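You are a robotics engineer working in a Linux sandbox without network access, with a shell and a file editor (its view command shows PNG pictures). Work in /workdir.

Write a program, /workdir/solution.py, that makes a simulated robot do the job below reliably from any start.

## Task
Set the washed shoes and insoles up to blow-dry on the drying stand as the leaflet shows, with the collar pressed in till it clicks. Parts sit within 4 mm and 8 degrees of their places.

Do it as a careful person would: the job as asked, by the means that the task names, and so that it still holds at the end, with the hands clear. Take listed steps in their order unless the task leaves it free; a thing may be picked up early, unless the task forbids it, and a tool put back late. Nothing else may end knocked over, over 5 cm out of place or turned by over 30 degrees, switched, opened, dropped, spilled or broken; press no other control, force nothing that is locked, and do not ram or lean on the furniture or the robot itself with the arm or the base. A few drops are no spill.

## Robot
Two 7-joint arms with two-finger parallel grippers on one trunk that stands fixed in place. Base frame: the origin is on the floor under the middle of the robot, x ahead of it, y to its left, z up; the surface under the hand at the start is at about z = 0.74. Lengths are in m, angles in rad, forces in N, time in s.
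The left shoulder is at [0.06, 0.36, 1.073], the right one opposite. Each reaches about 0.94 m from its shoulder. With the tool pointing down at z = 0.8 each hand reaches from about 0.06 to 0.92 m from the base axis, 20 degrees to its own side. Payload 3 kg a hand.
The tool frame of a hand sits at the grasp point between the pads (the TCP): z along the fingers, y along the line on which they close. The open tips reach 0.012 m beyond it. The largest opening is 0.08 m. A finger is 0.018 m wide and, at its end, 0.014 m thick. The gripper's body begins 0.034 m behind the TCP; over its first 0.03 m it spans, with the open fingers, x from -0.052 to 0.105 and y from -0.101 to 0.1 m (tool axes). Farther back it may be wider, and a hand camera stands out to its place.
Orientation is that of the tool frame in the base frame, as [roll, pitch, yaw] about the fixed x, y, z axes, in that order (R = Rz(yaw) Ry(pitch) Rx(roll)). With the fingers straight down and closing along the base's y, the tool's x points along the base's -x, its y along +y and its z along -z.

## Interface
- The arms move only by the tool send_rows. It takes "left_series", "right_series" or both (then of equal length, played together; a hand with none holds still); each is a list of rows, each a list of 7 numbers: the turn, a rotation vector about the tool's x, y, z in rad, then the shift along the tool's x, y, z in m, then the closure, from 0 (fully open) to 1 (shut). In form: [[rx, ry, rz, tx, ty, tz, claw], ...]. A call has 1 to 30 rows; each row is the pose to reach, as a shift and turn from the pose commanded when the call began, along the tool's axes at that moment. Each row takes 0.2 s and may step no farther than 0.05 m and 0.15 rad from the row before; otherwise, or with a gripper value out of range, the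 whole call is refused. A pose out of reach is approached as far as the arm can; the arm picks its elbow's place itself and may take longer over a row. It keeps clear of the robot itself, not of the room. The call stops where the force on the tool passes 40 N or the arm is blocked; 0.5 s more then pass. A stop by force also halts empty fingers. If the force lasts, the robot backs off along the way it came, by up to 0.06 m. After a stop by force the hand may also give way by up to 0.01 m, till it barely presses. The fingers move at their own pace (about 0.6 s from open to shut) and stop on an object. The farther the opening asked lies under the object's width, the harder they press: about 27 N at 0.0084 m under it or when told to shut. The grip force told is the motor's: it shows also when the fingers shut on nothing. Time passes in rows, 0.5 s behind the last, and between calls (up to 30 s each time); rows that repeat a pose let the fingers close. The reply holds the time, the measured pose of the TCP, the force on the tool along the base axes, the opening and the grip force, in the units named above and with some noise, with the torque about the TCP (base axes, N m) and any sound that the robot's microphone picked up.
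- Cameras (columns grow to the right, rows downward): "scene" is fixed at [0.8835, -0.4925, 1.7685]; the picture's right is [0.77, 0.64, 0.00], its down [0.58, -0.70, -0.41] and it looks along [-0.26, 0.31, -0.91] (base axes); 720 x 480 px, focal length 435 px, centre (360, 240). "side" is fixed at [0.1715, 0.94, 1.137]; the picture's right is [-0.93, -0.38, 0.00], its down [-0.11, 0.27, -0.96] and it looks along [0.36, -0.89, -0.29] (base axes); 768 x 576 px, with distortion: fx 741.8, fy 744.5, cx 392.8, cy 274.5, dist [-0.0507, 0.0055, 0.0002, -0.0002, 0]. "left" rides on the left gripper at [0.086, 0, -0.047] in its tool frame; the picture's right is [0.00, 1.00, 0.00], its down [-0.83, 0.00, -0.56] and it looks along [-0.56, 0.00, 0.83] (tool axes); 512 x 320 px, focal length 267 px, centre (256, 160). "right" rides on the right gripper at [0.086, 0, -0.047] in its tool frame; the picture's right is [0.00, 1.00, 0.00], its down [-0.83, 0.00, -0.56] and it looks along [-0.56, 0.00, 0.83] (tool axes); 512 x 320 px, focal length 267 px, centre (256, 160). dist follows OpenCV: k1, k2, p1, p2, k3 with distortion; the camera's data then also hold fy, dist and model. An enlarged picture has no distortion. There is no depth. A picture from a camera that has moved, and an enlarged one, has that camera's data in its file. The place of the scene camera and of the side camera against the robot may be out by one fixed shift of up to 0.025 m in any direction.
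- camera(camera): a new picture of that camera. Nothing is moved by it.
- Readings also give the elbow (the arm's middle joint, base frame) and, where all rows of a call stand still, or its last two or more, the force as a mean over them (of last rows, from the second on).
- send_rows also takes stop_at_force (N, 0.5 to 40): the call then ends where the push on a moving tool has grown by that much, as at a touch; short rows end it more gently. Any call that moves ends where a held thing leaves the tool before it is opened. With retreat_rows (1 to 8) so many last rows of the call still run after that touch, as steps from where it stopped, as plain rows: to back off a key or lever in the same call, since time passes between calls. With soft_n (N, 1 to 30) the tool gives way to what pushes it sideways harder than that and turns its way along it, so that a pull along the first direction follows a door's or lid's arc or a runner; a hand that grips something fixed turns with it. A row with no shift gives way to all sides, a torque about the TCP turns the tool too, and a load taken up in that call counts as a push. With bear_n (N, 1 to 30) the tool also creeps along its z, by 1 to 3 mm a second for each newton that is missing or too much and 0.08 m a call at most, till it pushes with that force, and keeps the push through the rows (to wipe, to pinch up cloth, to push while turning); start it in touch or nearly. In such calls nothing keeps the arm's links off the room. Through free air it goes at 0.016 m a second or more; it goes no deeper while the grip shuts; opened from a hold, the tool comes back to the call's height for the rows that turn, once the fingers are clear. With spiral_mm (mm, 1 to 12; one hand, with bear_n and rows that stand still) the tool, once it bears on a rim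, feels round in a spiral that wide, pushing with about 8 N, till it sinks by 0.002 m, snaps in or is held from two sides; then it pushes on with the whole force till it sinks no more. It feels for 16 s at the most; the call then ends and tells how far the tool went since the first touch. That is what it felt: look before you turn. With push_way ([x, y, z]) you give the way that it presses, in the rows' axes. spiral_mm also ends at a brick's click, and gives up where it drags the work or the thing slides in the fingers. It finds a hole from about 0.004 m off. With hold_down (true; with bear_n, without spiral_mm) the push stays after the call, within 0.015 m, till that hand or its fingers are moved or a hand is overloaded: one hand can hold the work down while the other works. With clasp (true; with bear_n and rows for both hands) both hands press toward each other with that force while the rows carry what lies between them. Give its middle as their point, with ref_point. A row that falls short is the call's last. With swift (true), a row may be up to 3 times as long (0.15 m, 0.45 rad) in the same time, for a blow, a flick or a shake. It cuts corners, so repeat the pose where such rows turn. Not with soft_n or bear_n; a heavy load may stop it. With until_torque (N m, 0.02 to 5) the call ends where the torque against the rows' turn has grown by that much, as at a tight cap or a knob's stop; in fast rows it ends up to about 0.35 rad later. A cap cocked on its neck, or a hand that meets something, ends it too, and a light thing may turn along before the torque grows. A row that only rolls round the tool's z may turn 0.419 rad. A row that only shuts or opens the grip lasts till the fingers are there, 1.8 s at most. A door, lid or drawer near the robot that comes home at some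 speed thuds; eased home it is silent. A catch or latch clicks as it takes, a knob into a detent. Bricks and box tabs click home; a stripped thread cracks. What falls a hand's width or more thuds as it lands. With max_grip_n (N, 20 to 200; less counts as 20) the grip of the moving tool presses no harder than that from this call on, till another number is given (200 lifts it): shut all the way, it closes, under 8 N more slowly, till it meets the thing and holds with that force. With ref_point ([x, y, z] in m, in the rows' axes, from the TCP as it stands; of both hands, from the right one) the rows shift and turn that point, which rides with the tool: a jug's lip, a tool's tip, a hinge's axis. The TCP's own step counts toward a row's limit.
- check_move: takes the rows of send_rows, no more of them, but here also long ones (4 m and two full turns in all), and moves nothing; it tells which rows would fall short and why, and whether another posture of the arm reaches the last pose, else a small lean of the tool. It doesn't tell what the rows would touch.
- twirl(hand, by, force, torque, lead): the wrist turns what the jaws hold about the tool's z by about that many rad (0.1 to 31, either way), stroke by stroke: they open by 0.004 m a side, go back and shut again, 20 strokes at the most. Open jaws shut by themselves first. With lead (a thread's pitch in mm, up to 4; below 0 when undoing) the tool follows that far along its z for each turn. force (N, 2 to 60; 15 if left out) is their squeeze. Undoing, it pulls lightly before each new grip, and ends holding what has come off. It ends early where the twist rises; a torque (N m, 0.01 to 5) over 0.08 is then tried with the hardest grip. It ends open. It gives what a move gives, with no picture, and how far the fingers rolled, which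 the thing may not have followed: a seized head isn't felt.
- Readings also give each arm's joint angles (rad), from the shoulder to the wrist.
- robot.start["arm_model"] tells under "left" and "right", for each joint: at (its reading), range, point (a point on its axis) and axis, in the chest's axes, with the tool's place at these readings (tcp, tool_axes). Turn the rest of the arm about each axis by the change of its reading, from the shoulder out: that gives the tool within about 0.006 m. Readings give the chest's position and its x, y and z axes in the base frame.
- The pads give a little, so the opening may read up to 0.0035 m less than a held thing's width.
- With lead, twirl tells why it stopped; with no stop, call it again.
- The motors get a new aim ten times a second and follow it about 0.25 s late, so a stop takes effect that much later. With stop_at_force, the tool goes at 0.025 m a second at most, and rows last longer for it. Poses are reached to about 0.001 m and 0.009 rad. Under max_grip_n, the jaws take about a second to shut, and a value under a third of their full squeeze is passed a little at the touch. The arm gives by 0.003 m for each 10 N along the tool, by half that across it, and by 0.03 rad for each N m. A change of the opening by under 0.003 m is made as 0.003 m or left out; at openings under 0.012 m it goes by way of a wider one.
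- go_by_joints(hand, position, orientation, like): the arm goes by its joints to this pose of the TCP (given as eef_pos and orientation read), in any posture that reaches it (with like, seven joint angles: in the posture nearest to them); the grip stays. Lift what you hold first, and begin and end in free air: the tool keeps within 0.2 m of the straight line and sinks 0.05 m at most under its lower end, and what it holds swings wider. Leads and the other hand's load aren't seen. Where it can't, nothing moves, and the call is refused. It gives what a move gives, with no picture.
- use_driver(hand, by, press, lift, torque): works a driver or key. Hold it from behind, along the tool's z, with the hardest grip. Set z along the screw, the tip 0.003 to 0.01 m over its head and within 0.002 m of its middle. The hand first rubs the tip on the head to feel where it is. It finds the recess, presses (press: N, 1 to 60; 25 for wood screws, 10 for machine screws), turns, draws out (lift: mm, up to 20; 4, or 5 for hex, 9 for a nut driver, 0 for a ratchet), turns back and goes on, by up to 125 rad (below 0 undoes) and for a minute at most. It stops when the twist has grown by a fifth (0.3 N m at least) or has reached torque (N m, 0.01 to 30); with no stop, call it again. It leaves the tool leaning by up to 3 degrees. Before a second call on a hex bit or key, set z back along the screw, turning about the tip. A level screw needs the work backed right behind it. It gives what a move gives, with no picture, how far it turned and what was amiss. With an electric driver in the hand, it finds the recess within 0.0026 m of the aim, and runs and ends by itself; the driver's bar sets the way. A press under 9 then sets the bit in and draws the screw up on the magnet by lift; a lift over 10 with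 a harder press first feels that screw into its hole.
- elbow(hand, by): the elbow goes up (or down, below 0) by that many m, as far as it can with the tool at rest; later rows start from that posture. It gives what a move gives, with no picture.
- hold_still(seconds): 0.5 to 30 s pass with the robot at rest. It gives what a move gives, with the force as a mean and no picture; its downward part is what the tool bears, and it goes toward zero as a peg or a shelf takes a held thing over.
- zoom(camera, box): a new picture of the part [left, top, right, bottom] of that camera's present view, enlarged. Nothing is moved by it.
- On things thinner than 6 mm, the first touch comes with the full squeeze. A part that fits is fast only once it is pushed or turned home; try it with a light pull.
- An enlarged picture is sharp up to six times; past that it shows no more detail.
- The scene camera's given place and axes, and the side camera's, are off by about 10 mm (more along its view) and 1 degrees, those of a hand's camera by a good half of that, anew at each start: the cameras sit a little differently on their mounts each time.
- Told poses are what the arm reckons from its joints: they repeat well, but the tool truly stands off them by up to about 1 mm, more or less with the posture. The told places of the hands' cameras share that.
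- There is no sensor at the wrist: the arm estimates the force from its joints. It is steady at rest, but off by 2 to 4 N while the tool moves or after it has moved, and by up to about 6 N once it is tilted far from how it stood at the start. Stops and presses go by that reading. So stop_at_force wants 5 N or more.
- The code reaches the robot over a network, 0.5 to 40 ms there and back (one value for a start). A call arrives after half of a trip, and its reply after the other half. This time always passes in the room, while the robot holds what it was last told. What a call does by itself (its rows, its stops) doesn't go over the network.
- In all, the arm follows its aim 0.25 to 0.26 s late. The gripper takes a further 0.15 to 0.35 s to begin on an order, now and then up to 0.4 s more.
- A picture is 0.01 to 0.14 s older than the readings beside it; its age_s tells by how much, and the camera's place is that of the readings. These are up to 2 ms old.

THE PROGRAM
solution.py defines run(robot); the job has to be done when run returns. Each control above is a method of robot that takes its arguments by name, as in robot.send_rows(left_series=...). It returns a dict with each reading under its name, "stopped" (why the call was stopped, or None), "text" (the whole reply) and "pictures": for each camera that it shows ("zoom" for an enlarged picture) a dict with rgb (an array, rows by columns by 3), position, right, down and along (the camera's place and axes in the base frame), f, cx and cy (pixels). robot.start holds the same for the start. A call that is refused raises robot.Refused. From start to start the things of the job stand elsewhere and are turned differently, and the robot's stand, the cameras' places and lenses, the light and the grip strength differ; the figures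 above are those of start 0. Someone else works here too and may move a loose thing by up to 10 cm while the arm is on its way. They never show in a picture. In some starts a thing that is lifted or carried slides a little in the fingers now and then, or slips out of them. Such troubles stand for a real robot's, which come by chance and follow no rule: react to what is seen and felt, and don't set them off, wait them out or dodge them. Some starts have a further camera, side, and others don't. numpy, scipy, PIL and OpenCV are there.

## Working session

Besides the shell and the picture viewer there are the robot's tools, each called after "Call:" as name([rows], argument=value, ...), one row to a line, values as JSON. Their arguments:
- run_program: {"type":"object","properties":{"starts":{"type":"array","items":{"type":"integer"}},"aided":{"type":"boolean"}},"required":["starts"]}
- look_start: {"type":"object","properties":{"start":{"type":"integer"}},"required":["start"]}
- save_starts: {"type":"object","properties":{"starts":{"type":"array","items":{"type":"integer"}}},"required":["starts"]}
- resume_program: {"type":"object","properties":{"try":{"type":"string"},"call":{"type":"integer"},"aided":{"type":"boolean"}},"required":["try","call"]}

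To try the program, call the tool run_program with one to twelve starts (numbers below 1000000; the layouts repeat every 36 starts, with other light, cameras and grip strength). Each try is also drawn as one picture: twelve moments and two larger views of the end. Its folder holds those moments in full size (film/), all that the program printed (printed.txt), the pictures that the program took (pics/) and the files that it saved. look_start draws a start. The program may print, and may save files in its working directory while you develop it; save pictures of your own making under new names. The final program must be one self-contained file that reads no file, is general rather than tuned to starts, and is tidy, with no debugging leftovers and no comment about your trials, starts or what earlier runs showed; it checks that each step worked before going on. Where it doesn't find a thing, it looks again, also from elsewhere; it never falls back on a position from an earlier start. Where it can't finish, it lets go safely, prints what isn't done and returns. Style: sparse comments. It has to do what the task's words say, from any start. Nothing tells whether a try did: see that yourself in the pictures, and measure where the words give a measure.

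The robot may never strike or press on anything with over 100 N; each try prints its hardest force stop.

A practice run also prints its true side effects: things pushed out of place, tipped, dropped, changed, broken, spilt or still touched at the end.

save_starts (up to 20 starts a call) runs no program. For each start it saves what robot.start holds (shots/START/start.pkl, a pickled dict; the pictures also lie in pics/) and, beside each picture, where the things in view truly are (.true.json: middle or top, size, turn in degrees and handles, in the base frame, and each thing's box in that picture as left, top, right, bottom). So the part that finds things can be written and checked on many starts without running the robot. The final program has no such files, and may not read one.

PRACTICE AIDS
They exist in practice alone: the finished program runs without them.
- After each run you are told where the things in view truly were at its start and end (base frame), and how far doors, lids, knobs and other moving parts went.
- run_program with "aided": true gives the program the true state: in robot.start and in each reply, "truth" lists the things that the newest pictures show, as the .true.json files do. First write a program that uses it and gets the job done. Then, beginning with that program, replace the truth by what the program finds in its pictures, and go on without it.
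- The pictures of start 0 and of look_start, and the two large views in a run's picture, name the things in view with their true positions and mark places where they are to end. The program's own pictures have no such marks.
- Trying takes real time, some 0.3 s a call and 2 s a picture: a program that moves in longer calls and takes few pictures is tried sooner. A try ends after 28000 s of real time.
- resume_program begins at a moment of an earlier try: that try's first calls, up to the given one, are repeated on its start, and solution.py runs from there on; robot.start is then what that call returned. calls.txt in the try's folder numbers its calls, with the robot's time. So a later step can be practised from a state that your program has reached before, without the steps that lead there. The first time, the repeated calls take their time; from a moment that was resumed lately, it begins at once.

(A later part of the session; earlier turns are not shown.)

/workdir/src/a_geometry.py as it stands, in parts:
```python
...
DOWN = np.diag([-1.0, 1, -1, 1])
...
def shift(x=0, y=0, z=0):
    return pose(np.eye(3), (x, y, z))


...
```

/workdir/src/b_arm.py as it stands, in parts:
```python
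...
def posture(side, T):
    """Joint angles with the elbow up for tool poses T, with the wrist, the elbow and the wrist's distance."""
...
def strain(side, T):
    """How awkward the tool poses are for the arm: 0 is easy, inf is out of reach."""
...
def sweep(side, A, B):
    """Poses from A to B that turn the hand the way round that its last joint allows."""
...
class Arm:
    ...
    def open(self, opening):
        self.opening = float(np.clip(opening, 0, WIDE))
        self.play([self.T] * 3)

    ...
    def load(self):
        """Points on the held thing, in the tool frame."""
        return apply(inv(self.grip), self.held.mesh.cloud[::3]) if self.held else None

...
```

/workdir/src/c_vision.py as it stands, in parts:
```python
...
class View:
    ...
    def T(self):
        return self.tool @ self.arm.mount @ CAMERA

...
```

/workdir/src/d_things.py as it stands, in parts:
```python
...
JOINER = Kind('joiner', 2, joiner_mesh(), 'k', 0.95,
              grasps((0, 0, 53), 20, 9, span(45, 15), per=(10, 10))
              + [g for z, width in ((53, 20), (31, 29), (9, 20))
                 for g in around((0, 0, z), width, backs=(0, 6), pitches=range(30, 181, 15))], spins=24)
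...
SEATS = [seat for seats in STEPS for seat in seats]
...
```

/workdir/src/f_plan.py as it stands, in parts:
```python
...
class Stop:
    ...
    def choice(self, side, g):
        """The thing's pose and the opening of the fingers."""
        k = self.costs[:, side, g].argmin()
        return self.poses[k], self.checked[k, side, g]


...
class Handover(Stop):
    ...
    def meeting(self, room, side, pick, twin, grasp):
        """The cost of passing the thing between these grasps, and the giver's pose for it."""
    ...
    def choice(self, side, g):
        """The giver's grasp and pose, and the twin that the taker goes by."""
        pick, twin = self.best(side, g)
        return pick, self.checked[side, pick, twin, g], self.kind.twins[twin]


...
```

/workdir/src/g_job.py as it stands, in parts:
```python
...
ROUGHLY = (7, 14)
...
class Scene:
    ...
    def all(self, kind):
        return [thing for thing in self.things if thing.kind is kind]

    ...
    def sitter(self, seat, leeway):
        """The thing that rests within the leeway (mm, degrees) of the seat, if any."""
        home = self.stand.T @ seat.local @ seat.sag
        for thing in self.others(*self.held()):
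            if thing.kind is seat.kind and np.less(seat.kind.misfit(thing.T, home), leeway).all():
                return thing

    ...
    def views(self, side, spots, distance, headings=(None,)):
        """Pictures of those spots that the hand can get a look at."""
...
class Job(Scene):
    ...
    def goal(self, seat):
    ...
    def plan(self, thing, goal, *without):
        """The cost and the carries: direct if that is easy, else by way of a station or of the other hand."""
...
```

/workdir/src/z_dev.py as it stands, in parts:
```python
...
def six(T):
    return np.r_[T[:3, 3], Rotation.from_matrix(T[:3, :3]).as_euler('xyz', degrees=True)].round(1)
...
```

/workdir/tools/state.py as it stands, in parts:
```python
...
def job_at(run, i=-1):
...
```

Call:
run_program(starts=[1,3,11,2], aided=true)

```text
start 1: the program ran to its end; ended at 1202 s after 816 calls; force stops 0; side effects: none; picture: runs/028_start1/film.png
truly, at the start (base frame, m): drying stand middle [0.676, -0.043, 0.761], turned -94.0 degrees; washed green shoe middle [0.442, 0.276, 0.774], turned 86.0 degrees; washed insole middle [0.764, 0.294, 0.782], turned -93.0 degrees; pipe joiner middle [0.627, -0.291, 0.771], turned 7.0 degrees; air spout middle [0.588, -0.534, 0.768], turned -28.0 degrees; washed green shoe middle [0.639, 0.277, 0.774], turned -63.0 degrees; washed insole middle [0.804, 0.292, 0.782], turned -93.0 degrees; pipe joiner middle [0.45, -0.309, 0.771], turned 118.0 degrees; air spout middle [0.467, -0.064, 0.768], turned 178.0 degrees; scent cartridge middle [0.538, -0.296, 0.751], turned 53.0 degrees; travel hair dryer middle [0.765, -0.454, 0.761], turned 96.0 degrees; dryer collar middle [0.591, -0.429, 0.76], turned -85.0 degrees; wooden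 dryer holder middle [0.738, -0.29, 0.758], turned -90.0 degrees; wooden insole holder middle [0.785, 0.293, 0.76], turned -93.0 degrees; leaflet middle [0.917, -0.04, 0.873], turned -90.0 degrees
truly, at the end (base frame, m): drying stand middle [0.676, -0.043, 0.761], turned -94.0 degrees; washed green shoe middle [0.638, 0.019, 0.786], turned -93.0 degrees; washed insole middle [0.78, 0.01, 0.784], turned -94.0 degrees; pipe joiner middle [0.717, -0.113, 0.789], turned 30.0 degrees; air spout middle [0.72, -0.074, 0.822], turned -94.0 degrees; washed green shoe middle [0.724, 0.013, 0.786], turned -94.0 degrees; washed insole middle [0.577, 0.025, 0.784], turned -94.0 degrees; pipe joiner middle [0.629, -0.108, 0.789], turned 134.0 degrees; air spout middle [0.631, -0.069, 0.822], turned -93.0 degrees; scent cartridge middle [0.668, -0.176, 0.769], turned 86.0 degrees; travel hair dryer middle [0.665, -0.22, 0.855], turned -94.0 degrees; dryer collar middle [0.668, -0.175, 0.794], turned -66.0 degrees
solution.py:1854: UserWarning: Gimbal lock detected. Setting third angle to zero since it is not possible to uniquely determine all angles.
  if not self.take(arm, thing, where, stop.holds[taking[2]], opening):
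All parts are in place.
sho 1.9/1/0 sho 0.6/0/0 ins 1.4/0/5 ins 2.5/0/5 joi 1.7/0/2 joi 2.1/0/3 spo 3.0/1/4 spo 4.2/0/4 car 1.8/0/0 col 1.2/0/0 dry 3.2/0/3
real 500 robot 1202 calls 815 q3 1.52

start 3: the program ran to its end; ended at 951 s after 605 calls; force stops 0; side effects: none; picture: runs/028_start3/film.png
truly, at the start (base frame, m): drying stand middle [0.628, 0.055, 0.761], turned -89.0 degrees; washed green shoe middle [0.455, 0.346, 0.774], turned -42.0 degrees; washed insole middle [0.716, 0.365, 0.782], turned -90.0 degrees; pipe joiner middle [0.576, -0.216, 0.771], turned -150.0 degrees; air spout middle [0.386, -0.192, 0.768], turned 3.0 degrees; washed green shoe middle [0.625, 0.352, 0.774], turned -85.0 degrees; washed insole middle [0.756, 0.365, 0.782], turned -90.0 degrees; pipe joiner middle [0.499, -0.254, 0.771], turned 63.0 degrees; air spout middle [0.663, -0.268, 0.768], turned 93.0 degrees; scent cartridge middle [0.364, -0.265, 0.751], turned -36.0 degrees; travel hair dryer middle [0.762, -0.275, 0.817], turned -117.0 degrees; dryer collar middle [0.427, 0.084, 0.76], turned 47.0 degrees; wooden insole holder middle [0.738, 0.365, 0.76], turned -90.0 degrees; leaflet middle [0.93, 0.08, 0.873], turned -90.0 degrees; wooden dryer holder middle [0.782, -0.235, 0.758], turned -117.0 degrees
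truly, at the end (base frame, m): drying stand middle [0.628, 0.055, 0.761], turned -89.0 degrees; washed green shoe middle [0.67, 0.115, 0.786], turned -89.0 degrees; washed insole middle [0.73, 0.118, 0.784], turned -89.0 degrees; pipe joiner middle [0.737, -0.151, 0.755], turned 129.0 degrees; air spout middle [0.386, -0.192, 0.768], turned 3.0 degrees; washed green shoe middle [0.584, 0.113, 0.786], turned -88.0 degrees; washed insole middle [0.523, 0.112, 0.784], turned -89.0 degrees; pipe joiner middle [0.674, -0.012, 0.789], turned 85.0 degrees; air spout middle [0.663, -0.268, 0.768], turned 93.0 degrees; scent cartridge middle [0.364, -0.265, 0.751], turned -36.0 degrees; travel hair dryer middle [0.762, -0.275, 0.817], turned -117.0 degrees; dryer collar middle [0.427, 0.084, 0.76], turned 47.0 degrees
Cannot go on: there is no way to bring the joiner to its place
Not in place: joiner, spout, spout, cartridge, collar, dryer
sho 1.4/1/0 sho 1.1/0/0 ins 2.4/0/4 ins 1.3/0/4 joi 88.8/0/0 joi 0.8/0/0 spo 298.6/92/0 spo 298.9/-178/0 car 326.5/53/0 col 261.5/0/0 dry 206.9/-28/2
real 380 robot 951 calls 604 q3 0.99

start 11: the program ran to its end; ended at 614 s after 416 calls; force stops 0; side effects: none; picture: runs/028_start11/film.png
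truly, at the start (base frame, m): drying stand middle [0.551, 0.076, 0.761], turned -7.0 degrees; washed green shoe middle [0.536, 0.378, 0.774], turned -126.0 degrees; washed insole middle [0.817, 0.401, 0.782], turned -90.0 degrees; pipe joiner middle [0.751, -0.331, 0.771], turned -120.0 degrees; air spout middle [0.806, 0.023, 0.768], turned -134.0 degrees; washed green shoe middle [0.733, 0.333, 0.774], turned -79.0 degrees; washed insole middle [0.857, 0.4, 0.782], turned -90.0 degrees; pipe joiner middle [0.537, -0.233, 0.771], turned -144.0 degrees; air spout middle [0.525, -0.127, 0.768], turned -176.0 degrees; scent cartridge middle [0.639, -0.166, 0.751], turned -171.0 degrees; travel hair dryer middle [0.85, -0.172, 0.817], turned -87.0 degrees; dryer collar middle [0.736, -0.189, 0.76], turned -158.0 degrees; wooden insole holder middle [0.839, 0.401, 0.76], turned -90.0 degrees; wooden dryer holder middle [0.847, -0.127, 0.758], turned -87.0 degrees; leaflet middle [1.014, 0.16, 0.873], turned -92.0 degrees
truly, at the end (base frame, m): drying stand middle [0.551, 0.076, 0.761], turned -7.0 degrees; washed green shoe middle [0.495, 0.125, 0.786], turned -7.0 degrees; washed insole middle [0.478, -0.02, 0.784], turned -6.0 degrees; pipe joiner middle [0.623, 0.112, 0.789], turned -81.0 degrees; air spout middle [0.806, 0.023, 0.768], turned -134.0 degrees; washed green shoe middle [0.488, 0.04, 0.786], turned -7.0 degrees; washed insole middle [0.503, 0.186, 0.784], turned -7.0 degrees; pipe joiner middle [0.566, -0.202, 0.755], turned -43.0 degrees; air spout middle [0.524, -0.126, 0.768], turned -178.0 degrees; scent cartridge middle [0.639, -0.166, 0.751], turned -171.0 degrees; travel hair dryer middle [0.85, -0.172, 0.817], turned -87.0 degrees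; dryer collar middle [0.736, -0.189, 0.76], turned -158.0 degrees; wooden dryer holder middle [0.847, -0.127, 0.758], turned -87.0 degrees
Cannot go on: there is no way to bring the joiner to its place
Not in place: joiner, spout, spout, cartridge, collar, dryer
sho 1.6/0/0 sho 3.0/0/0 ins 2.0/1/3 ins 1.3/0/5 joi 88.5/0/0 joi 1.1/0/0 spo 172.6/-171/0 spo 244.9/-127/0 car 230.7/16/0 col 257.0/0/0 dry 262.2/-80/2
real 268 robot 614 calls 415 q3 1.34

start 2: the program ran to its end; ended at 807 s after 556 calls; force stops 0; side effects: none; picture: runs/028_start2/film.png
truly, at the start (base frame, m): drying stand middle [0.727, -0.035, 0.761], turned -91.0 degrees; washed green shoe middle [0.507, 0.276, 0.774], turned -135.0 degrees; washed insole middle [0.816, 0.253, 0.782], turned -89.0 degrees; pipe joiner middle [0.454, -0.32, 0.771], turned -40.0 degrees; air spout middle [0.638, -0.35, 0.768], turned 144.0 degrees; washed green shoe middle [0.697, 0.286, 0.774], turned -69.0 degrees; washed insole middle [0.856, 0.254, 0.782], turned -89.0 degrees; pipe joiner middle [0.542, 0.037, 0.771], turned 123.0 degrees; air spout middle [0.887, -0.466, 0.768], turned 172.0 degrees; scent cartridge middle [0.638, -0.456, 0.751], turned -72.0 degrees; travel hair dryer middle [0.847, -0.333, 0.817], turned -82.0 degrees; dryer collar middle [0.516, -0.164, 0.76], turned -56.0 degrees; wooden insole holder middle [0.838, 0.253, 0.76], turned -89.0 degrees
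truly, at the end (base frame, m): drying stand middle [0.727, -0.035, 0.761], turned -91.0 degrees; washed green shoe middle [0.686, 0.025, 0.786], turned -91.0 degrees; washed insole middle [0.918, 0.472, 0.742], turned -107.0 degrees; pipe joiner middle [0.454, -0.32, 0.771], turned -40.0 degrees; air spout middle [0.638, -0.35, 0.768], turned 144.0 degrees; washed green shoe middle [0.773, 0.024, 0.786], turned -91.0 degrees; washed insole middle [0.829, 0.026, 0.784], turned -91.0 degrees; pipe joiner middle [0.542, 0.037, 0.771], turned 123.0 degrees; air spout middle [0.887, -0.466, 0.768], turned 172.0 degrees; scent cartridge middle [0.638, -0.456, 0.751], turned -72.0 degrees; travel hair dryer middle [0.847, -0.333, 0.817], turned -82.0 degrees; dryer collar middle [0.516, -0.164, 0.76], turned -56.0 degrees
Cannot go on: there is no way to bring the insole to its place
Not in place: insole, joiner, joiner, spout, spout, cartridge, collar, dryer
sho 2.0/0/0 sho 1.1/0/0 ins 203.3/0/3 ins 2.9/0/3 joi 198.1/0/0 joi 268.4/0/0 spo 294.3/-125/0 spo 318.2/-125/0 car 302.3/19/0 col 211.5/0/0 dry 178.6/9/2
real 318 robot 807 calls 555 q3 0.63
```

```bash
cd /workdir; for s in 3 11; do grep -E "MISHAP|find joi|plan joi|LOOK|REFUSED" runs/028_start$s/log.txt | cut -c1-150 | head -12; done; grep -E "MISHAP|LOOK|REFUSED" runs/028_start1/log.txt | cut -c1-150; for s in 1 3 11; do grep -E "unwind|open" runs/028_start$s/log.txt | python3 -c "
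import sys,re
for l in sys.stdin:
    m=re.findall(r'\[([-\d. ]{30,})\]',l)
    if m and abs(float(m[0].split()[2]))>0.75: print(l[:170].rstrip())"; done
```

```text
[28 42s] find joiner 1.32 [ 574.8 -216.6    0.     0.     0.   146.4]
[28 42s] find joiner 1.25 [ 499.3 -253.4    0.    -0.     0.     8.5]
[129 176s] MISHAP FUMBLED insole
[281 375s] plan joiner 12.0 1 Stop
[303 410s] MISHAP FUMBLED joiner
[314 426s] find joiner 1.36 [ 714.1 -170.7   14.8  -89.9    1.2  -50.7]
[325 446s] find joiner 1.27 [ 762.  -131.5   14.9  -89.6  -60.1  128.5]
[325 446s] plan joiner 12.0 1 Stop
[361 494s] plan joiner inf 0 []
[361 494s] MISHAP there is no way to bring the joiner to its place
[373 514s] find joiner 1.42 [ 713.  -170.9   14.5  -89.6   14.3  -50.9]
[385 537s] find joiner 1.29 [ 713.2 -170.8   14.7   90.1   60.   129.1]
[29 46s] find joiner 1.43 [ 537.4 -232.7    0.     0.     0.   137.2]
[29 46s] find joiner 1.43 [ 749.7 -330.3    0.     0.    -0.  -120.9]
[86 132s] MISHAP the shoe is not where it was
[158 236s] MISHAP FUMBLED insole
[221 322s] MISHAP there is no way to bring the insole to its place
[311 453s] plan joiner 12.1 1 Stop
[329 480s] MISHAP FUMBLED joiner
[338 492s] find joiner 1.12 [ 490.5 -151.2   22.8 -109.   -48.8  112.4]
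[347 507s] find joiner 1.44 [ 489.6 -162.    14.9  -90.2   32.5   78.4]
[347 507s] plan joiner 12.1 1 Stop
[379 548s] plan joiner 33.5 2 Stop
[403 589s] MISHAP the left arm did not get there: stopped in row 6 (left hand): the arm was blocked (hand on something outside); the commanded pose is
[132 202s] MISHAP FUMBLED insole
[274 389s] MISHAP FUMBLED joiner
[341 488s] MISHAP the right arm did not get there: out of reach
[342 488s] REFUSED go_by_joints it found no way there; nothing moved
[343 491s] MISHAP the right arm did not get there: out of reach
[344 491s] REFUSED go_by_joints it found no way there; nothing moved
[345 493s] MISHAP the right arm did not get there: out of reach
[346 493s] REFUSED go_by_joints it found no way there; nothing moved
[347 495s] MISHAP the right arm did not get there: out of reach
[348 495s] REFUSED go_by_joints it found no way there; nothing moved
[349 499s] MISHAP the right arm did not get there: out of reach
[350 499s] REFUSED go_by_joints it found no way there; nothing moved
[409 596s] MISHAP FUMBLED spout
[532 776s] MISHAP FUMBLED cartridge
[600 875s] MISHAP FUMBLED collar
[707 1032s] MISHAP FUMBLED dryer
[52 93s] TAKE left shoe grasp [14.  0. 40.  0.  0.  0.] opening 71.5 tool [644.9 264.9  40.   -0.    0.  -63.5]
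[82 127s] TAKE left shoe grasp [14.  0. 40.  0. 15.  0.] opening 71.5 tool [443.8 289.6  40.   -0.   15.   86.6]
[114 168s] TAKE left insole grasp [30.  0. 48.  0.  0.  0.] opening 20 tool [806.1 261.5  58.   -3.    0.  -93.1]
[153 233s] TAKE left insole grasp [30.  0. 48.  0.  0.  0.] opening 20 tool [764.1 264.4  58.    0.    0.  -93.2]
[196 285s] TAKE left insole grasp [-45.  -11.3  20.6  90.    0.    0. ] opening 59.2 tool [ 475.9  219.8   13.2   -0.    -0.  -102. ]
[257 368s] TAKE right joiner grasp [ 0.  0. 53.  0.  0.  0.] opening 38 tool [ 449.8 -309.7   53.    -0.     0.    49.3]
[277 396s]   unwind right None [ 0.58 -0.01 -0.86  2.6   0.57  0.77 -2.31] -> [ 0.58 -0.02 -0.86  2.6   0.57  0.77 -2.31] off 0.5
[279 398s]   unwind right None [ 0.58 -0.02 -0.86  2.6   0.57  0.77 -2.31] -> [ 0.2  -0.01 -0.48  2.6   0.58  0.77 -2.32] off 0.1
[296 424s] TAKE right joiner grasp [ 0.  0. 53.  0.  0.  0.] opening 38 tool [ 627.  -290.8   53.    -0.     0.    48.5]
[325 462s] TAKE right joiner grasp [  6.   0.   9. 180. -90.   0.] opening 38 tool [ 457.  -353.4   20.4    5.1   -0.   -18. ]
[352 507s]   unwind right None [ 1.77  0.22 -1.24  2.56  1.45  0.43  1.35] -> [0.3  0.07 0.24 2.58 1.27 0.23 1.43] off 0.2
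[393 574s] TAKE right spout grasp [  17.    0.   47.    0.    0. -180.] opening 40 tool [450.3 -64.5  47.   -0.   -0.   -1.9]
[430 629s] TAKE right spout grasp [  17.    0.   47.    0.    0. -180.] opening 40 tool [ 602.9 -541.5   47.     0.    -0.   152.6]
[465 678s] TAKE left spout grasp [  37.5   -5.8   10.4 -180.   -75.   -90. ] opening 46 tool [430.3 -69.3  20.3  -1.7 -12.5 -75.6]
[497 729s]   unwind left None [ 0.93 -0.83 -0.77  2.77 -0.56  0.78 -0.52] -> [ 0.22 -0.63 -0.02  2.79  0.25  0.69 -1.11] off 0.5
[516 752s] TAKE right cartridge grasp [ 0.  0. 22.  0.  0.  0.] opening 21.8 tool [ 539.1 -296.4   22.    -0.    -0.    55. ]
[530 773s]   unwind right None [ 1.35  0.71 -1.01  2.45 -0.37  0.2  -0.13] -> [ 0.32  0.38 -0.05  2.34 -1.31  0.64  0.48] off 0.4
[553 816s]   unwind right None [-1.67  0.66  1.52  2.61 -0.94  0.44 -0.16] -> [ 0.13 -0.04 -0.04  2.64  0.72  0.35 -1.35] off 0.5
[555 818s] TAKE right cartridge grasp [ 0.  0. 22.  0.  0.  0.] opening 21.8 tool [ 558.  -289.3   22.    -0.     0.    58. ]
[583 851s] TAKE right collar grasp [ 0.  0. 30.  0.  0.  0.] opening 74 tool [ 590.7 -428.7   30.    -0.     0.    31. ]
[620 910s]   unwind right None [ 0.75  0.32 -0.9   2.6  -1.27 -0.29  1.25] -> [ 0.24  0.18 -0.16  2.77 -0.   -0.23  0.09] off 0.4
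[623 916s]   unwind right None [ 0.85  0.04 -0.79  2.62  0.81  0.25 -1.23] -> [ 0.13  0.02 -0.07  2.63  0.76  0.23 -1.19] off 0.4
[625 918s] TAKE right collar grasp [ 0.  0. 30.  0.  0.  0.] opening 74 tool [ 583.7 -331.    30.     0.    -0.    55. ]
[654 952s] TAKE right dryer grasp [  0.   0.  65. -90.  90.   0.] opening 69.5 tool [ 763.8 -496.4   25.8    6.1    5.4 -174. ]
[688 1003s] TAKE right dryer grasp [   0.    0.  112.    0.    0. -160.] opening 76.4 tool [ 664.8 -175.8  158.6   -0.6   -1.7   31.2]
[732 1079s] TAKE left dryer grasp [   0.    0.   65. -100.   90.    0.] opening 69.5 tool [ 434.8 -203.6   25.4   -3.8    5.1  -95. ]
[770 1135s] TAKE right dryer grasp [   0.    0.  112.    0.    0. -160.] opening 76.4 tool [ 667.  -173.4  158.6   -0.6   -1.7  -59. ]
[52 88s] TAKE left shoe grasp [14.  0. 40.  0.  0.  0.] opening 71.5 tool [464.2 338.2  40.    0.   -0.  -42.2]
[80 120s] TAKE left shoe grasp [ 14.   0.  40.   0. -15.   0.] opening 71.5 tool [625.7 338.7  40.   -0.  -15.  -85.6]
[111 151s] TAKE left insole grasp [-15.   0.  34.   0.   0.   0.] opening 20 tool [758.6 380.7  44.    0.    0.  -89.6]
[151 212s] TAKE right shoe grasp [ 14.   0.  40. -10.   0. 180.] opening 71.5 tool [581.9  96.8  52.  -10.    0.   90.7]
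[180 249s] TAKE left insole grasp [-15.   0.  34.   0.   0.   0.] opening 20 tool [718.3 380.6  44.    0.    0.  -90.1]
[222 298s] TAKE left insole grasp [-45.  -11.3  20.6  90.    0.    0. ] opening 59.2 tool [ 591.7  364.    13.3    0.     0.  -122.1]
[243 325s]   unwind left None [-0.09  0.38  0.99  2.41  1.02 -0.42 -2.11] -> [ 0.68  0.21  0.    2.54 -0.03 -0.31 -1.04] off 0.3
[284 384s] TAKE left joiner grasp [ 0.  0. 53.  0.  0.  0.] opening 38 tool [ 576.3 -216.3   53.    -0.    -0.   -93.6]
[329 456s] TAKE right joiner grasp [ 0.  0. 53.  0.  0.  0.] opening 38 tool [ 499.  -254.8   53.     0.     0.    53.5]
[52 89s] TAKE left shoe grasp [14.  0. 40.  0.  0.  0.] opening 71.5 tool [ 528.6  368.7   40.     0.    -0.  -125.8]
[83 127s] TAKE left shoe grasp [14.  0. 40. 10.  0.  0.] opening 71.5 tool [735.2 320.2  40.   10.    0.  -79.3]
[93 144s]   unwind left None [ 0.96  0.33 -0.77  2.32  0.24  0.36  0.55] -> [ 0.18  0.24 -0.04  2.32 -0.33  0.37  0.96] off 0.8
[107 166s] TAKE left shoe grasp [ 14.   0.  40.   0.  15. 180.] opening 71.5 tool [673.4 306.1  40.   -0.   15.  100.8]
[140 208s] TAKE left insole grasp [-15.   0.  34.   0. -15.   0.] opening 20 tool [819.1 415.4  44.    3.1 -15.  -90.9]
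[164 245s]   unwind left None [ 1.16  0.11 -0.93  2.76  0.2  -0.08  0.04] -> [ 1.15  0.12 -0.85  2.74  0.5  -0.08 -0.19] off 0.7
[166 246s]   unwind left None [ 1.15  0.12 -0.85  2.74  0.5  -0.08 -0.19] -> [ 1.15  0.12 -0.86  2.74  0.5  -0.08 -0.19] off 0.1
[168 251s]   unwind left None [ 1.61  0.39 -1.34  2.45  0.72  0.46  0.14] -> [ 0.23  0.07 -0.04  2.5  -0.13  0.34  0.75] off 0.5
[182 274s] TAKE left insole grasp [10.  0. 39.  0.  0.  0.] opening 20 tool [859.4 390.7  49.1   3.    0.  -90.3]
[248 369s] TAKE left insole grasp [-45.  -11.3  20.6  90.    0.    0. ] opening 59.2 tool [716.9 258.7  13.3   0.   -0.  -73.4]
[313 458s] TAKE right joiner grasp [ 0.  0. 53.  0.  0.  0.] opening 38 tool [ 537.1 -232.4   53.    -0.     0.    62.2]
[347 507s] TAKE right joiner grasp [ 0.  0. 53.  0.  0.  0.] opening 38 tool [ 750.  -329.8   53.    -0.     0.    44.1]
[383 558s] TAKE left joiner grasp [ 5.8  0.  54.6  0.  75.   0. ] opening 38 tool [ 436.2 -151.    20.5   -2.6  -15.2  -10.8]
```

```bash
cd /workdir; grep -vE "base shown|fit stand|regrip" runs/028_start1/log.txt | awk -F'[][ ]' '$2>=325 && $2<=352' | cut -c1-230; echo; grep -vE "base shown|fit stand|regrip" runs/028_start11/log.txt | awk -F'[][ ]' '$2>=379 && $2<=416' | cut -c1-230 | head -24; echo;  grep -vE "base shown|fit stand|regrip" runs/028_start11/log.txt | awk -F'[][ ]' '$2>=83 && $2<=104' | cut -c1-150; grep -vE "base shown|fit stand|regrip" runs/028_start11/log.txt | awk -F'[][ ]' '$2>=160 && $2<=178' | cut -c1-150
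```

```text
[325 462s]  fit joiner 1 q 0.95 [ 716.3 -113.9   18.    -0.     0.    71.4] moved 0.4 0.0
[325 462s] placed [ -0.1   0.4  -0.   -0.   -0.  165. ] [0.4 0. ] truth-est [-0.1  0.2 -0. ] tilt 0/0
[325 462s] plan joiner 42.9 1 Handover
[325 462s] TAKE right joiner grasp [  6.   0.   9. 180. -90.   0.] opening 38 tool [ 457.  -353.4   20.4    5.1   -0.   -18. ]
[328 469s]  fit joiner 1 q 0.89 [ 449.2 -349.9   14.4   89.5   84.9   71.6] moved 0.6 0.1
[330 470s]  fit joiner 1 q 0.92 [ 449.  -349.9   14.4   89.5   84.9   71.5] moved 0.1 0.1
[336 478s]   open right 0 -> gap 18.7 F [0.  0.5 0.7] q [ 0.18  0.37 -0.04  2.64  0.81  0.13 -0.35]
[337 478s]  grip joiner q 1.00 delta [-0.4 -0.  -0.7  0.  -0.5  0.1]
[341 488s]   SHORT ['right hand out of reach, approached as far as the arm can: row 6 (row 6: joint 7 at its end (1 is at the shoulder); short by 0.009 m and 0.122 rad)']
[341 488s] MISHAP the right arm did not get there: out of reach
[341 488s] plan joiner 34.6 1 Handover
[342 488s] REFUSED go_by_joints it found no way there; nothing moved
[343 491s]   SHORT ['right hand out of reach, approached as far as the arm can: row 2 (row 2: joint 7 at its end (1 is at the shoulder); short by 0.014 m and 0.017 rad)']
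[343 491s] MISHAP the right arm did not get there: out of reach
[343 491s] plan joiner 35.1 1 Handover
[344 491s] REFUSED go_by_joints it found no way there; nothing moved
[345 493s]   SHORT ['right hand out of reach, approached as far as the arm can: row 2 (row 2: joint 7 at its end (1 is at the shoulder); short by 0.017 m and 0.0 rad)']
[345 493s] MISHAP the right arm did not get there: out of reach
[345 493s] plan joiner 35.4 1 Handover
[346 493s] REFUSED go_by_joints it found no way there; nothing moved
[347 495s]   SHORT ['right hand out of reach, approached as far as the arm can: row 2 (row 2: joint 7 at its end (1 is at the shoulder); short by 0.014 m and 0.0 rad)']
[347 495s] MISHAP the right arm did not get there: out of reach
[347 495s] plan joiner 35.6 1 Handover
[348 495s] REFUSED go_by_joints it found no way there; nothing moved
[349 499s]   SHORT ['right hand out of reach, approached as far as the arm can: row 2 (row 2: joint 7 at its end (1 is at the shoulder); short by 0.013 m and 0.0 rad)']
[349 499s] MISHAP the right arm did not get there: out of reach
[349 499s] plan joiner 35.6 1 Handover
[350 499s] REFUSED go_by_joints it found no way there; nothing moved
[352 507s]   unwind right None [ 1.77  0.22 -1.24  2.56  1.45  0.43  1.35] -> [0.3  0.07 0.24 2.58 1.27 0.23 1.43] off 0.2

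[379 548s]  fit joiner 1 q 0.89 [622.8 112.1  18.   -0.    0.   83.4] moved 0.2 0.0
[379 548s] placed [ 0.1  0.2  0.   0.  -0.  90. ] [0.2 0. ] truth-est [-0.  -0.2  0. ] tilt 0/0
[379 548s] plan joiner 33.5 2 Stop
[382 556s]   unwind right None [ 0.75 -0.19 -0.48  2.33 -0.11  0.99  0.94] -> [ 0.29 -0.17 -0.03  2.33 -0.01  0.98  0.86] off 0.5
[383 558s] TAKE left joiner grasp [ 5.8  0.  54.6  0.  75.   0. ] opening 38 tool [ 436.2 -151.    20.5   -2.6  -15.2  -10.8]
[386 566s]   unwind left None [ 0.06 -0.12  0.65  2.64  0.04  0.43  0.02] -> [ 0.67 -0.1   0.02  2.64 -0.12  0.43  0.14] off 0.5
[388 568s]  fit joiner 1 q 0.95 [ 490.  -162.3   14.9  -90.2   32.5   78.5] moved 0.5 0.1
[390 569s]  fit joiner 1 q 0.95 [ 489.8 -162.5   14.9  -90.2   32.5   78.6] moved 0.2 0.0
[396 577s]   open left 0 -> gap 18.9 F [-0.3  0.9  2.5] q [ 0.99  0.72 -0.07  1.98 -0.44  0.24  1.17]
[397 577s]  grip joiner q 0.87 delta [  0.6  -0.   -2.3  -0.  -10.9   0. ]
[397 577s] PUT [555. 270.   0.   0.   0.  45.] tool [557.4 272.4  53.8   0.3  85.9  45.3] F [-0.3  0.9  2.5]
[402 587s] ADOPT
[403 589s]   rows {} F [ 0.2  0.6 -0.5] gap 0.0186 STOP stopped in row 6 (left hand): the arm was blocked (hand on something outside); the commanded pose is now the measured one []
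[403 589s] MISHAP the left arm did not get there: stopped in row 6 (left hand): the arm was blocked (hand on something outside); the commanded pose is now the measured one
[403 589s] plan joiner inf 0 []
[403 589s] MISHAP there is no way to bring the joiner to its place
[403 589s] plan joiner inf 0 []
[403 589s] MISHAP there is no way to bring the joiner to its place
[403 589s] plan joiner inf 0 []
[403 589s] MISHAP there is no way to bring the joiner to its place
[403 589s] plan joiner inf 0 []
[403 589s] MISHAP there is no way to bring the joiner to its place
[403 589s] plan joiner inf 0 []
[403 589s] MISHAP there is no way to bring the joiner to its place

[83 127s]  fit shoe 1 q 0.96 [494.9 125.2  12.   -0.   -0.   -7.2] moved 2.0 0.6
[83 127s] placed [-1.5 -1.4  0.   0.   0.  -0.6] [2.  0.6] truth-est [-0.3 -0.2  0.5] tilt 0/0
[83 127s] plan shoe 16.0 1 Stop
[83 127s] TAKE left shoe grasp [14.  0. 40. 10.  0.  0.] opening 71.5 tool [735.2 320.2  40.   10.    0.  -79.3]
[86 132s] TRUTH off washed green shoe 63.4 [671. 319.  34.] -79.0 0
[86 132s]  fit shoe 1 q 0.36 [729.6 334.3  -0.    0.    0.  -81.3] moved 3.1 1.9
[86 132s]  fit shoe 1 q 0.28 [731.  337.7  -0.    0.    0.  -82.6] moved 4.3 1.4
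[86 132s]  fit shoe 1 q 0.36 [723.7 339.   -0.    0.    0.  -84.6] moved 5.7 3.4
[86 132s]  fit shoe 1 q 0.35 [729.3 330.6   0.    0.    0.  -82.1] moved 1.7 0.8
[86 132s]  fit shoe 1 q 0.32 [727.4 340.4  -0.    0.    0.  -82.1] moved 1.7 0.8
[86 132s]  fit shoe 1 q 0.21 [735.1 324.6  -0.    0.    0.  -82.3] moved 4.8 1.0
[86 132s]  fit shoe 1 q 0.31 [724.3 328.7  -0.    0.    0.  -83.6] moved 2.6 2.3
[86 132s]  fit shoe 1 q 0.21 [732.4 342.1  -0.    0.    0.  -82.2] moved 2.8 0.9
[86 132s]  fit shoe 1 q 0.30 [723.2 339.2  -0.    0.    0.  -83.6] moved 2.0 2.3
[86 132s] MISHAP the shoe is not where it was
[93 144s]   unwind left None [ 0.96  0.33 -0.77  2.32  0.24  0.36  0.55] -> [ 0.18  0.24 -0.04  2.32 -0.33  0.37  0.96] off 0.8
[95 146s]  fit insole rack 3 q 0.62 [837.2 400.7  -0.    0.    0.  -92. ] moved 2.6 1.2
[95 146s]  fit insole rack 3 q 0.85 [839.1 400.9  -0.    0.    0.  -90.3] moved 4.4 0.0
[95 146s]  fit insole rack 3 q 0.65 [837.4 401.   -0.    0.    0.  -88.7] moved 2.7 1.5
[95 146s]  fit insole rack 3 q 0.82 [839.2 400.8   0.    0.    0.  -90.4] moved 0.6 2.8
[95 146s]  fit insole rack 3 q 0.83 [839.2 400.8   0.    0.    0.  -90.3] moved 0.6 0.1
[95 146s]  fit insole rack 3 q 0.84 [839.2 400.8   0.    0.    0.  -90.2] moved 0.6 3.0
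[95 146s]  fit insole rack 3 q 0.68 [842.4 400.3   0.    0.    0.  -93.1] moved 0.8 0.1
[95 146s]  fit insole rack 3 q 0.82 [839.3 400.8   0.    0.    0.  -90.3] moved 3.3 0.1
[95 146s]  fit insole rack 3 q 0.73 [840.4 401.    0.    0.    0.  -89.5] moved 2.2 2.2
[95 146s]  fit insole rack 3 q 0.81 [839.5 400.8  -0.    0.    0.  -90.4] moved 4.5 0.1
[95 146s]  fit insole rack 3 q 0.85 [839.  400.9  -0.    0.    0.  -90.3] moved 4.9 0.0
[95 146s]  fit insole rack 3 q 0.63 [839.1 397.8  -0.    0.    0.  -90.1] moved 1.9 0.2
[95 146s]  fit insole rack 3 q 0.64 [839.6 403.   -0.    0.    0.  -90.8] moved 2.9 0.5
[95 146s]  fit insole rack 3 q 0.48 [845.1 394.   -0.    0.    0.  -91.2] moved 1.0 0.9
[95 146s]  fit insole rack 3 q 0.45 [833.5 394.4  -0.    0.    0.  -91.6] moved 1.6 1.3
[95 146s]  fit insole rack 3 q 0.50 [846.2 407.8  -0.    0.    0.  -90.4] moved 0.1 0.1
[95 146s]  fit insole rack 3 q 0.46 [832.8 407.7  -0.    0.    0.  -90.4] moved 0.7 0.1
[95 146s]  fit insole 3 q 0.94 [820.4 400.4  10.    3.4  -0.  -90.1] moved 0.9 0.3
[95 146s]  fit insole 3 q 0.87 [856.9 400.3  10.1  -0.1  -0.  -90.6] moved 2.9 4.1
[95 146s]  fit insole 3 q 0.87 [856.9 400.3  10.   -0.2  -0.1 -90.6] moved 5.0 0.1
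[95 146s]  fit insole 3 q 0.87 [852.3 400.3  10.1  -5.9  -0.1 -91.4] moved 0.5 5.9
[95 146s]  fit insole 3 q 0.85 [852.7 400.1  10.1  -5.2  -0.1 -91.2] moved 6.4 5.2
[95 146s]  fit insole 3 q 0.89 [854.6 400.5  10.   -3.1  -0.  -91. ] moved 5.4 3.0
[95 146s]  fit insole 3 q 0.75 [857.4 399.   10.2   0.1   0.  -89.1] moved 8.6 1.5
[95 146s]  fit insole 3 q 0.76 [850.7 398.7  10.   -7.9  -0.2 -92.3] moved 5.5 8.0
[95 146s]  fit insole 3 q 0.68 [864.  402.1   9.8   6.7  -0.2 -89.5] moved 5.3 6.8
[95 146s]  fit insole 3 q 0.70 [848.9 402.7  10.1  -8.4  -0.1 -92.1] moved 4.8 8.5
[95 146s] find shoe 1.21 [670.6 319.9   0.   -0.    0.  -79.4]
[99 156s]   unwind left None [-0.69  0.4   0.5   2.1   0.36  0.71 -1.81] -> [-0.24  0.36  0.04  2.08  0.6   0.78 -1.96] off 0.5
[161 240s] TRUTH off washed insole 218.3 [739. 220.   7.] -74.0 104
[164 245s]   unwind left None [ 1.16  0.11 -0.93  2.76  0.2  -0.08  0.04] -> [ 1.15  0.12 -0.85  2.74  0.5  -0.08 -0.19] off 0.7
[166 246s]   unwind left None [ 1.15  0.12 -0.85  2.74  0.5  -0.08 -0.19] -> [ 1.15  0.12 -0.86  2.74  0.5  -0.08 -0.19] off 0.1
[168 251s]   unwind left None [ 1.61  0.39 -1.34  2.45  0.72  0.46  0.14] -> [ 0.23  0.07 -0.04  2.5  -0.13  0.34  0.75] off 0.5
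[170 254s]  fit insole rack 3 q 0.78 [838.6 400.8  -0.    0.    0.  -91. ] moved 3.5 2.3
[170 254s]  fit insole rack 3 q 0.89 [839.3 401.   -0.    0.    0.  -90.4] moved 4.2 0.1
[170 254s]  fit insole rack 3 q 0.82 [838.7 401.   -0.    0.    0.  -89.9] moved 3.6 2.6
[170 254s]  fit insole rack 3 q 0.88 [839.4 401.   -0.    0.    0.  -90.5] moved 0.3 2.8
[170 254s]  fit insole rack 3 q 0.89 [839.3 401.   -0.    0.    0.  -90.4] moved 0.3 0.1
[170 254s]  fit insole rack 3 q 0.89 [839.4 401.   -0.    0.    0.  -90.4] moved 0.3 3.1
[170 254s]  fit insole rack 3 q 0.79 [840.  401.1   0.    0.    0.  -91. ] moved 3.1 2.3
[170 254s]  fit insole rack 3 q 0.88 [839.5 401.   -0.    0.    0.  -90.4] moved 3.6 0.1
[170 254s]  fit insole rack 3 q 0.73 [840.5 400.9   0.    0.    0.  -89.4] moved 2.6 2.2
[170 254s]  fit insole 3 q 0.87 [861.  400.7  10.1   3.5  -0.  -90.3] moved 4.1 3.5
[170 254s]  fit insole 3 q 0.88 [860.9 400.7  10.1   3.1  -0.  -90.4] moved 5.1 0.4
[170 254s]  fit insole 3 q 0.86 [861.1 400.7  10.1   3.6  -0.  -90.4] moved 5.1 0.2
[170 254s]  fit insole 3 q 0.87 [861.  400.7  10.1   3.5  -0.  -90.5] moved 5.0 0.2
[170 254s]  fit insole 3 q 0.89 [860.9 400.7  10.1   3.3  -0.  -90.3] moved 5.0 0.1
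[170 254s]  fit insole 3 q 0.84 [860.7 399.9  10.    1.6  -0.  -89.8] moved 9.6 1.9
[170 254s]  fit insole 3 q 0.77 [859.2 400.3  10.3   2.1  -0.  -91.6] moved 8.4 1.9
[170 254s]  fit insole 3 q 0.88 [860.6 400.6  10.3   3.2  -0.  -90.3] moved 10.2 0.3
[170 254s]  fit insole 3 q 0.88 [860.7 400.7  10.2   3.8  -0.1 -90.1] moved 9.7 0.4
[170 254s] find insole 0.67 [471.4  -2.8  11.8   3.7   0.  -14. ]
[170 254s] find insole 0.77 [ 710.1  211.4   14.  -103.5   -2.8  -73.4]
[174 264s]   unwind left None [-0.49  0.62  0.52  1.9   0.2   0.6  -1.53] -> [-0.06  0.56  0.06  1.87  0.6   0.69 -1.78] off 0.6
```

```bash
cd /workdir; cat > tmp/t.py <<'E'
from tools.state import *
run='028_start1'
D=pickle.load(open(f'/workdir/runs/{run}/views.pkl','rb')); i=[k for k,d in enumerate(D) if d['n']==325][0]
job=job_at(run,i); job.built_in={}
th=min(job.all(JOINER),key=lambda t:t.T[2,2]); seat=[s for s in SEATS if s.kind is JOINER and not job.sitter(s,ROUGHLY)][0]
cost,car=job.plan(th,job.goal(seat)); src,stop,side,g=car[0]; pick,meeting,twin=src.choice(side,g); print(cost,side,six(meeting@DOWN))
d=[d for d in D if d['n']==337][0]; A=shift(z=35)@d['T']
print(six(A@DOWN)); P=np.array(sweep('right',A,meeting))
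print(np.c_[posture('right',P)[0],strain('right',P)][::2])
E
./py tmp/t.py
```

```text
42.884920636827054 0 [500.   0. 200.   0. -40.  40.]
[ 456.9 -352.6   55.6    5.2   -0.2  -17.9]
[[ 0.05  0.22  0.    2.73  0.3   0.17  0.18  0.14]
 [ 0.09  0.2   0.    2.74  0.35  0.16  0.4   0.18]
 [ 0.14  0.18  0.    2.74  0.4   0.15  0.61  0.22]
 [ 0.18  0.17  0.    2.74  0.45  0.14  0.82  0.26]
 [ 0.22  0.16  0.    2.75  0.5   0.13  1.04  0.31]
 [ 0.26  0.15  0.    2.75  0.54  0.12  1.26  0.35]
 [ 0.3   0.14  0.    2.75  0.58  0.11  1.48  0.69]
 [ 0.33  0.13  0.    2.74  0.62  0.1   1.7   2.05]
 [ 0.37  0.12  0.    2.74  0.66  0.08  1.91  4.45]
 [ 0.09  0.19  0.    2.68  0.88  0.17  1.64  1.84]
 [ 0.13  0.18  0.    2.69 -0.94 -0.17 -2.57  0.62]
 [ 0.15  0.18  0.    2.66 -0.94 -0.18 -2.33  0.6 ]
 [ 0.2   0.17  0.    2.67 -0.84 -0.18 -2.17  0.49]
 [ 0.24  0.16  0.    2.67 -0.75 -0.19 -1.99  0.4 ]
 [ 0.29  0.16  0.    2.68 -0.67 -0.2  -1.81  0.32]
 [ 0.33  0.15  0.    2.67 -0.59 -0.21 -1.63  0.26]
 [ 0.38  0.15  0.    2.67 -0.51 -0.22 -1.44  0.2 ]
 [ 0.42  0.15  0.    2.66 -0.44 -0.23 -1.25  0.14]
 [ 0.46  0.16  0.    2.65 -0.37 -0.24 -1.06  0.1 ]
 [ 0.51  0.16  0.    2.64 -0.3  -0.25 -0.86  0.05]
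 [ 0.55  0.17  0.    2.62 -0.24 -0.26 -0.67  0.04]
 [ 0.58  0.18  0.    2.6  -0.18 -0.28 -0.47  0.05]
 [ 0.62  0.19  0.    2.58 -0.12 -0.29 -0.28  0.06]
 [ 0.66  0.2   0.    2.56 -0.06 -0.3  -0.08  0.07]]
```

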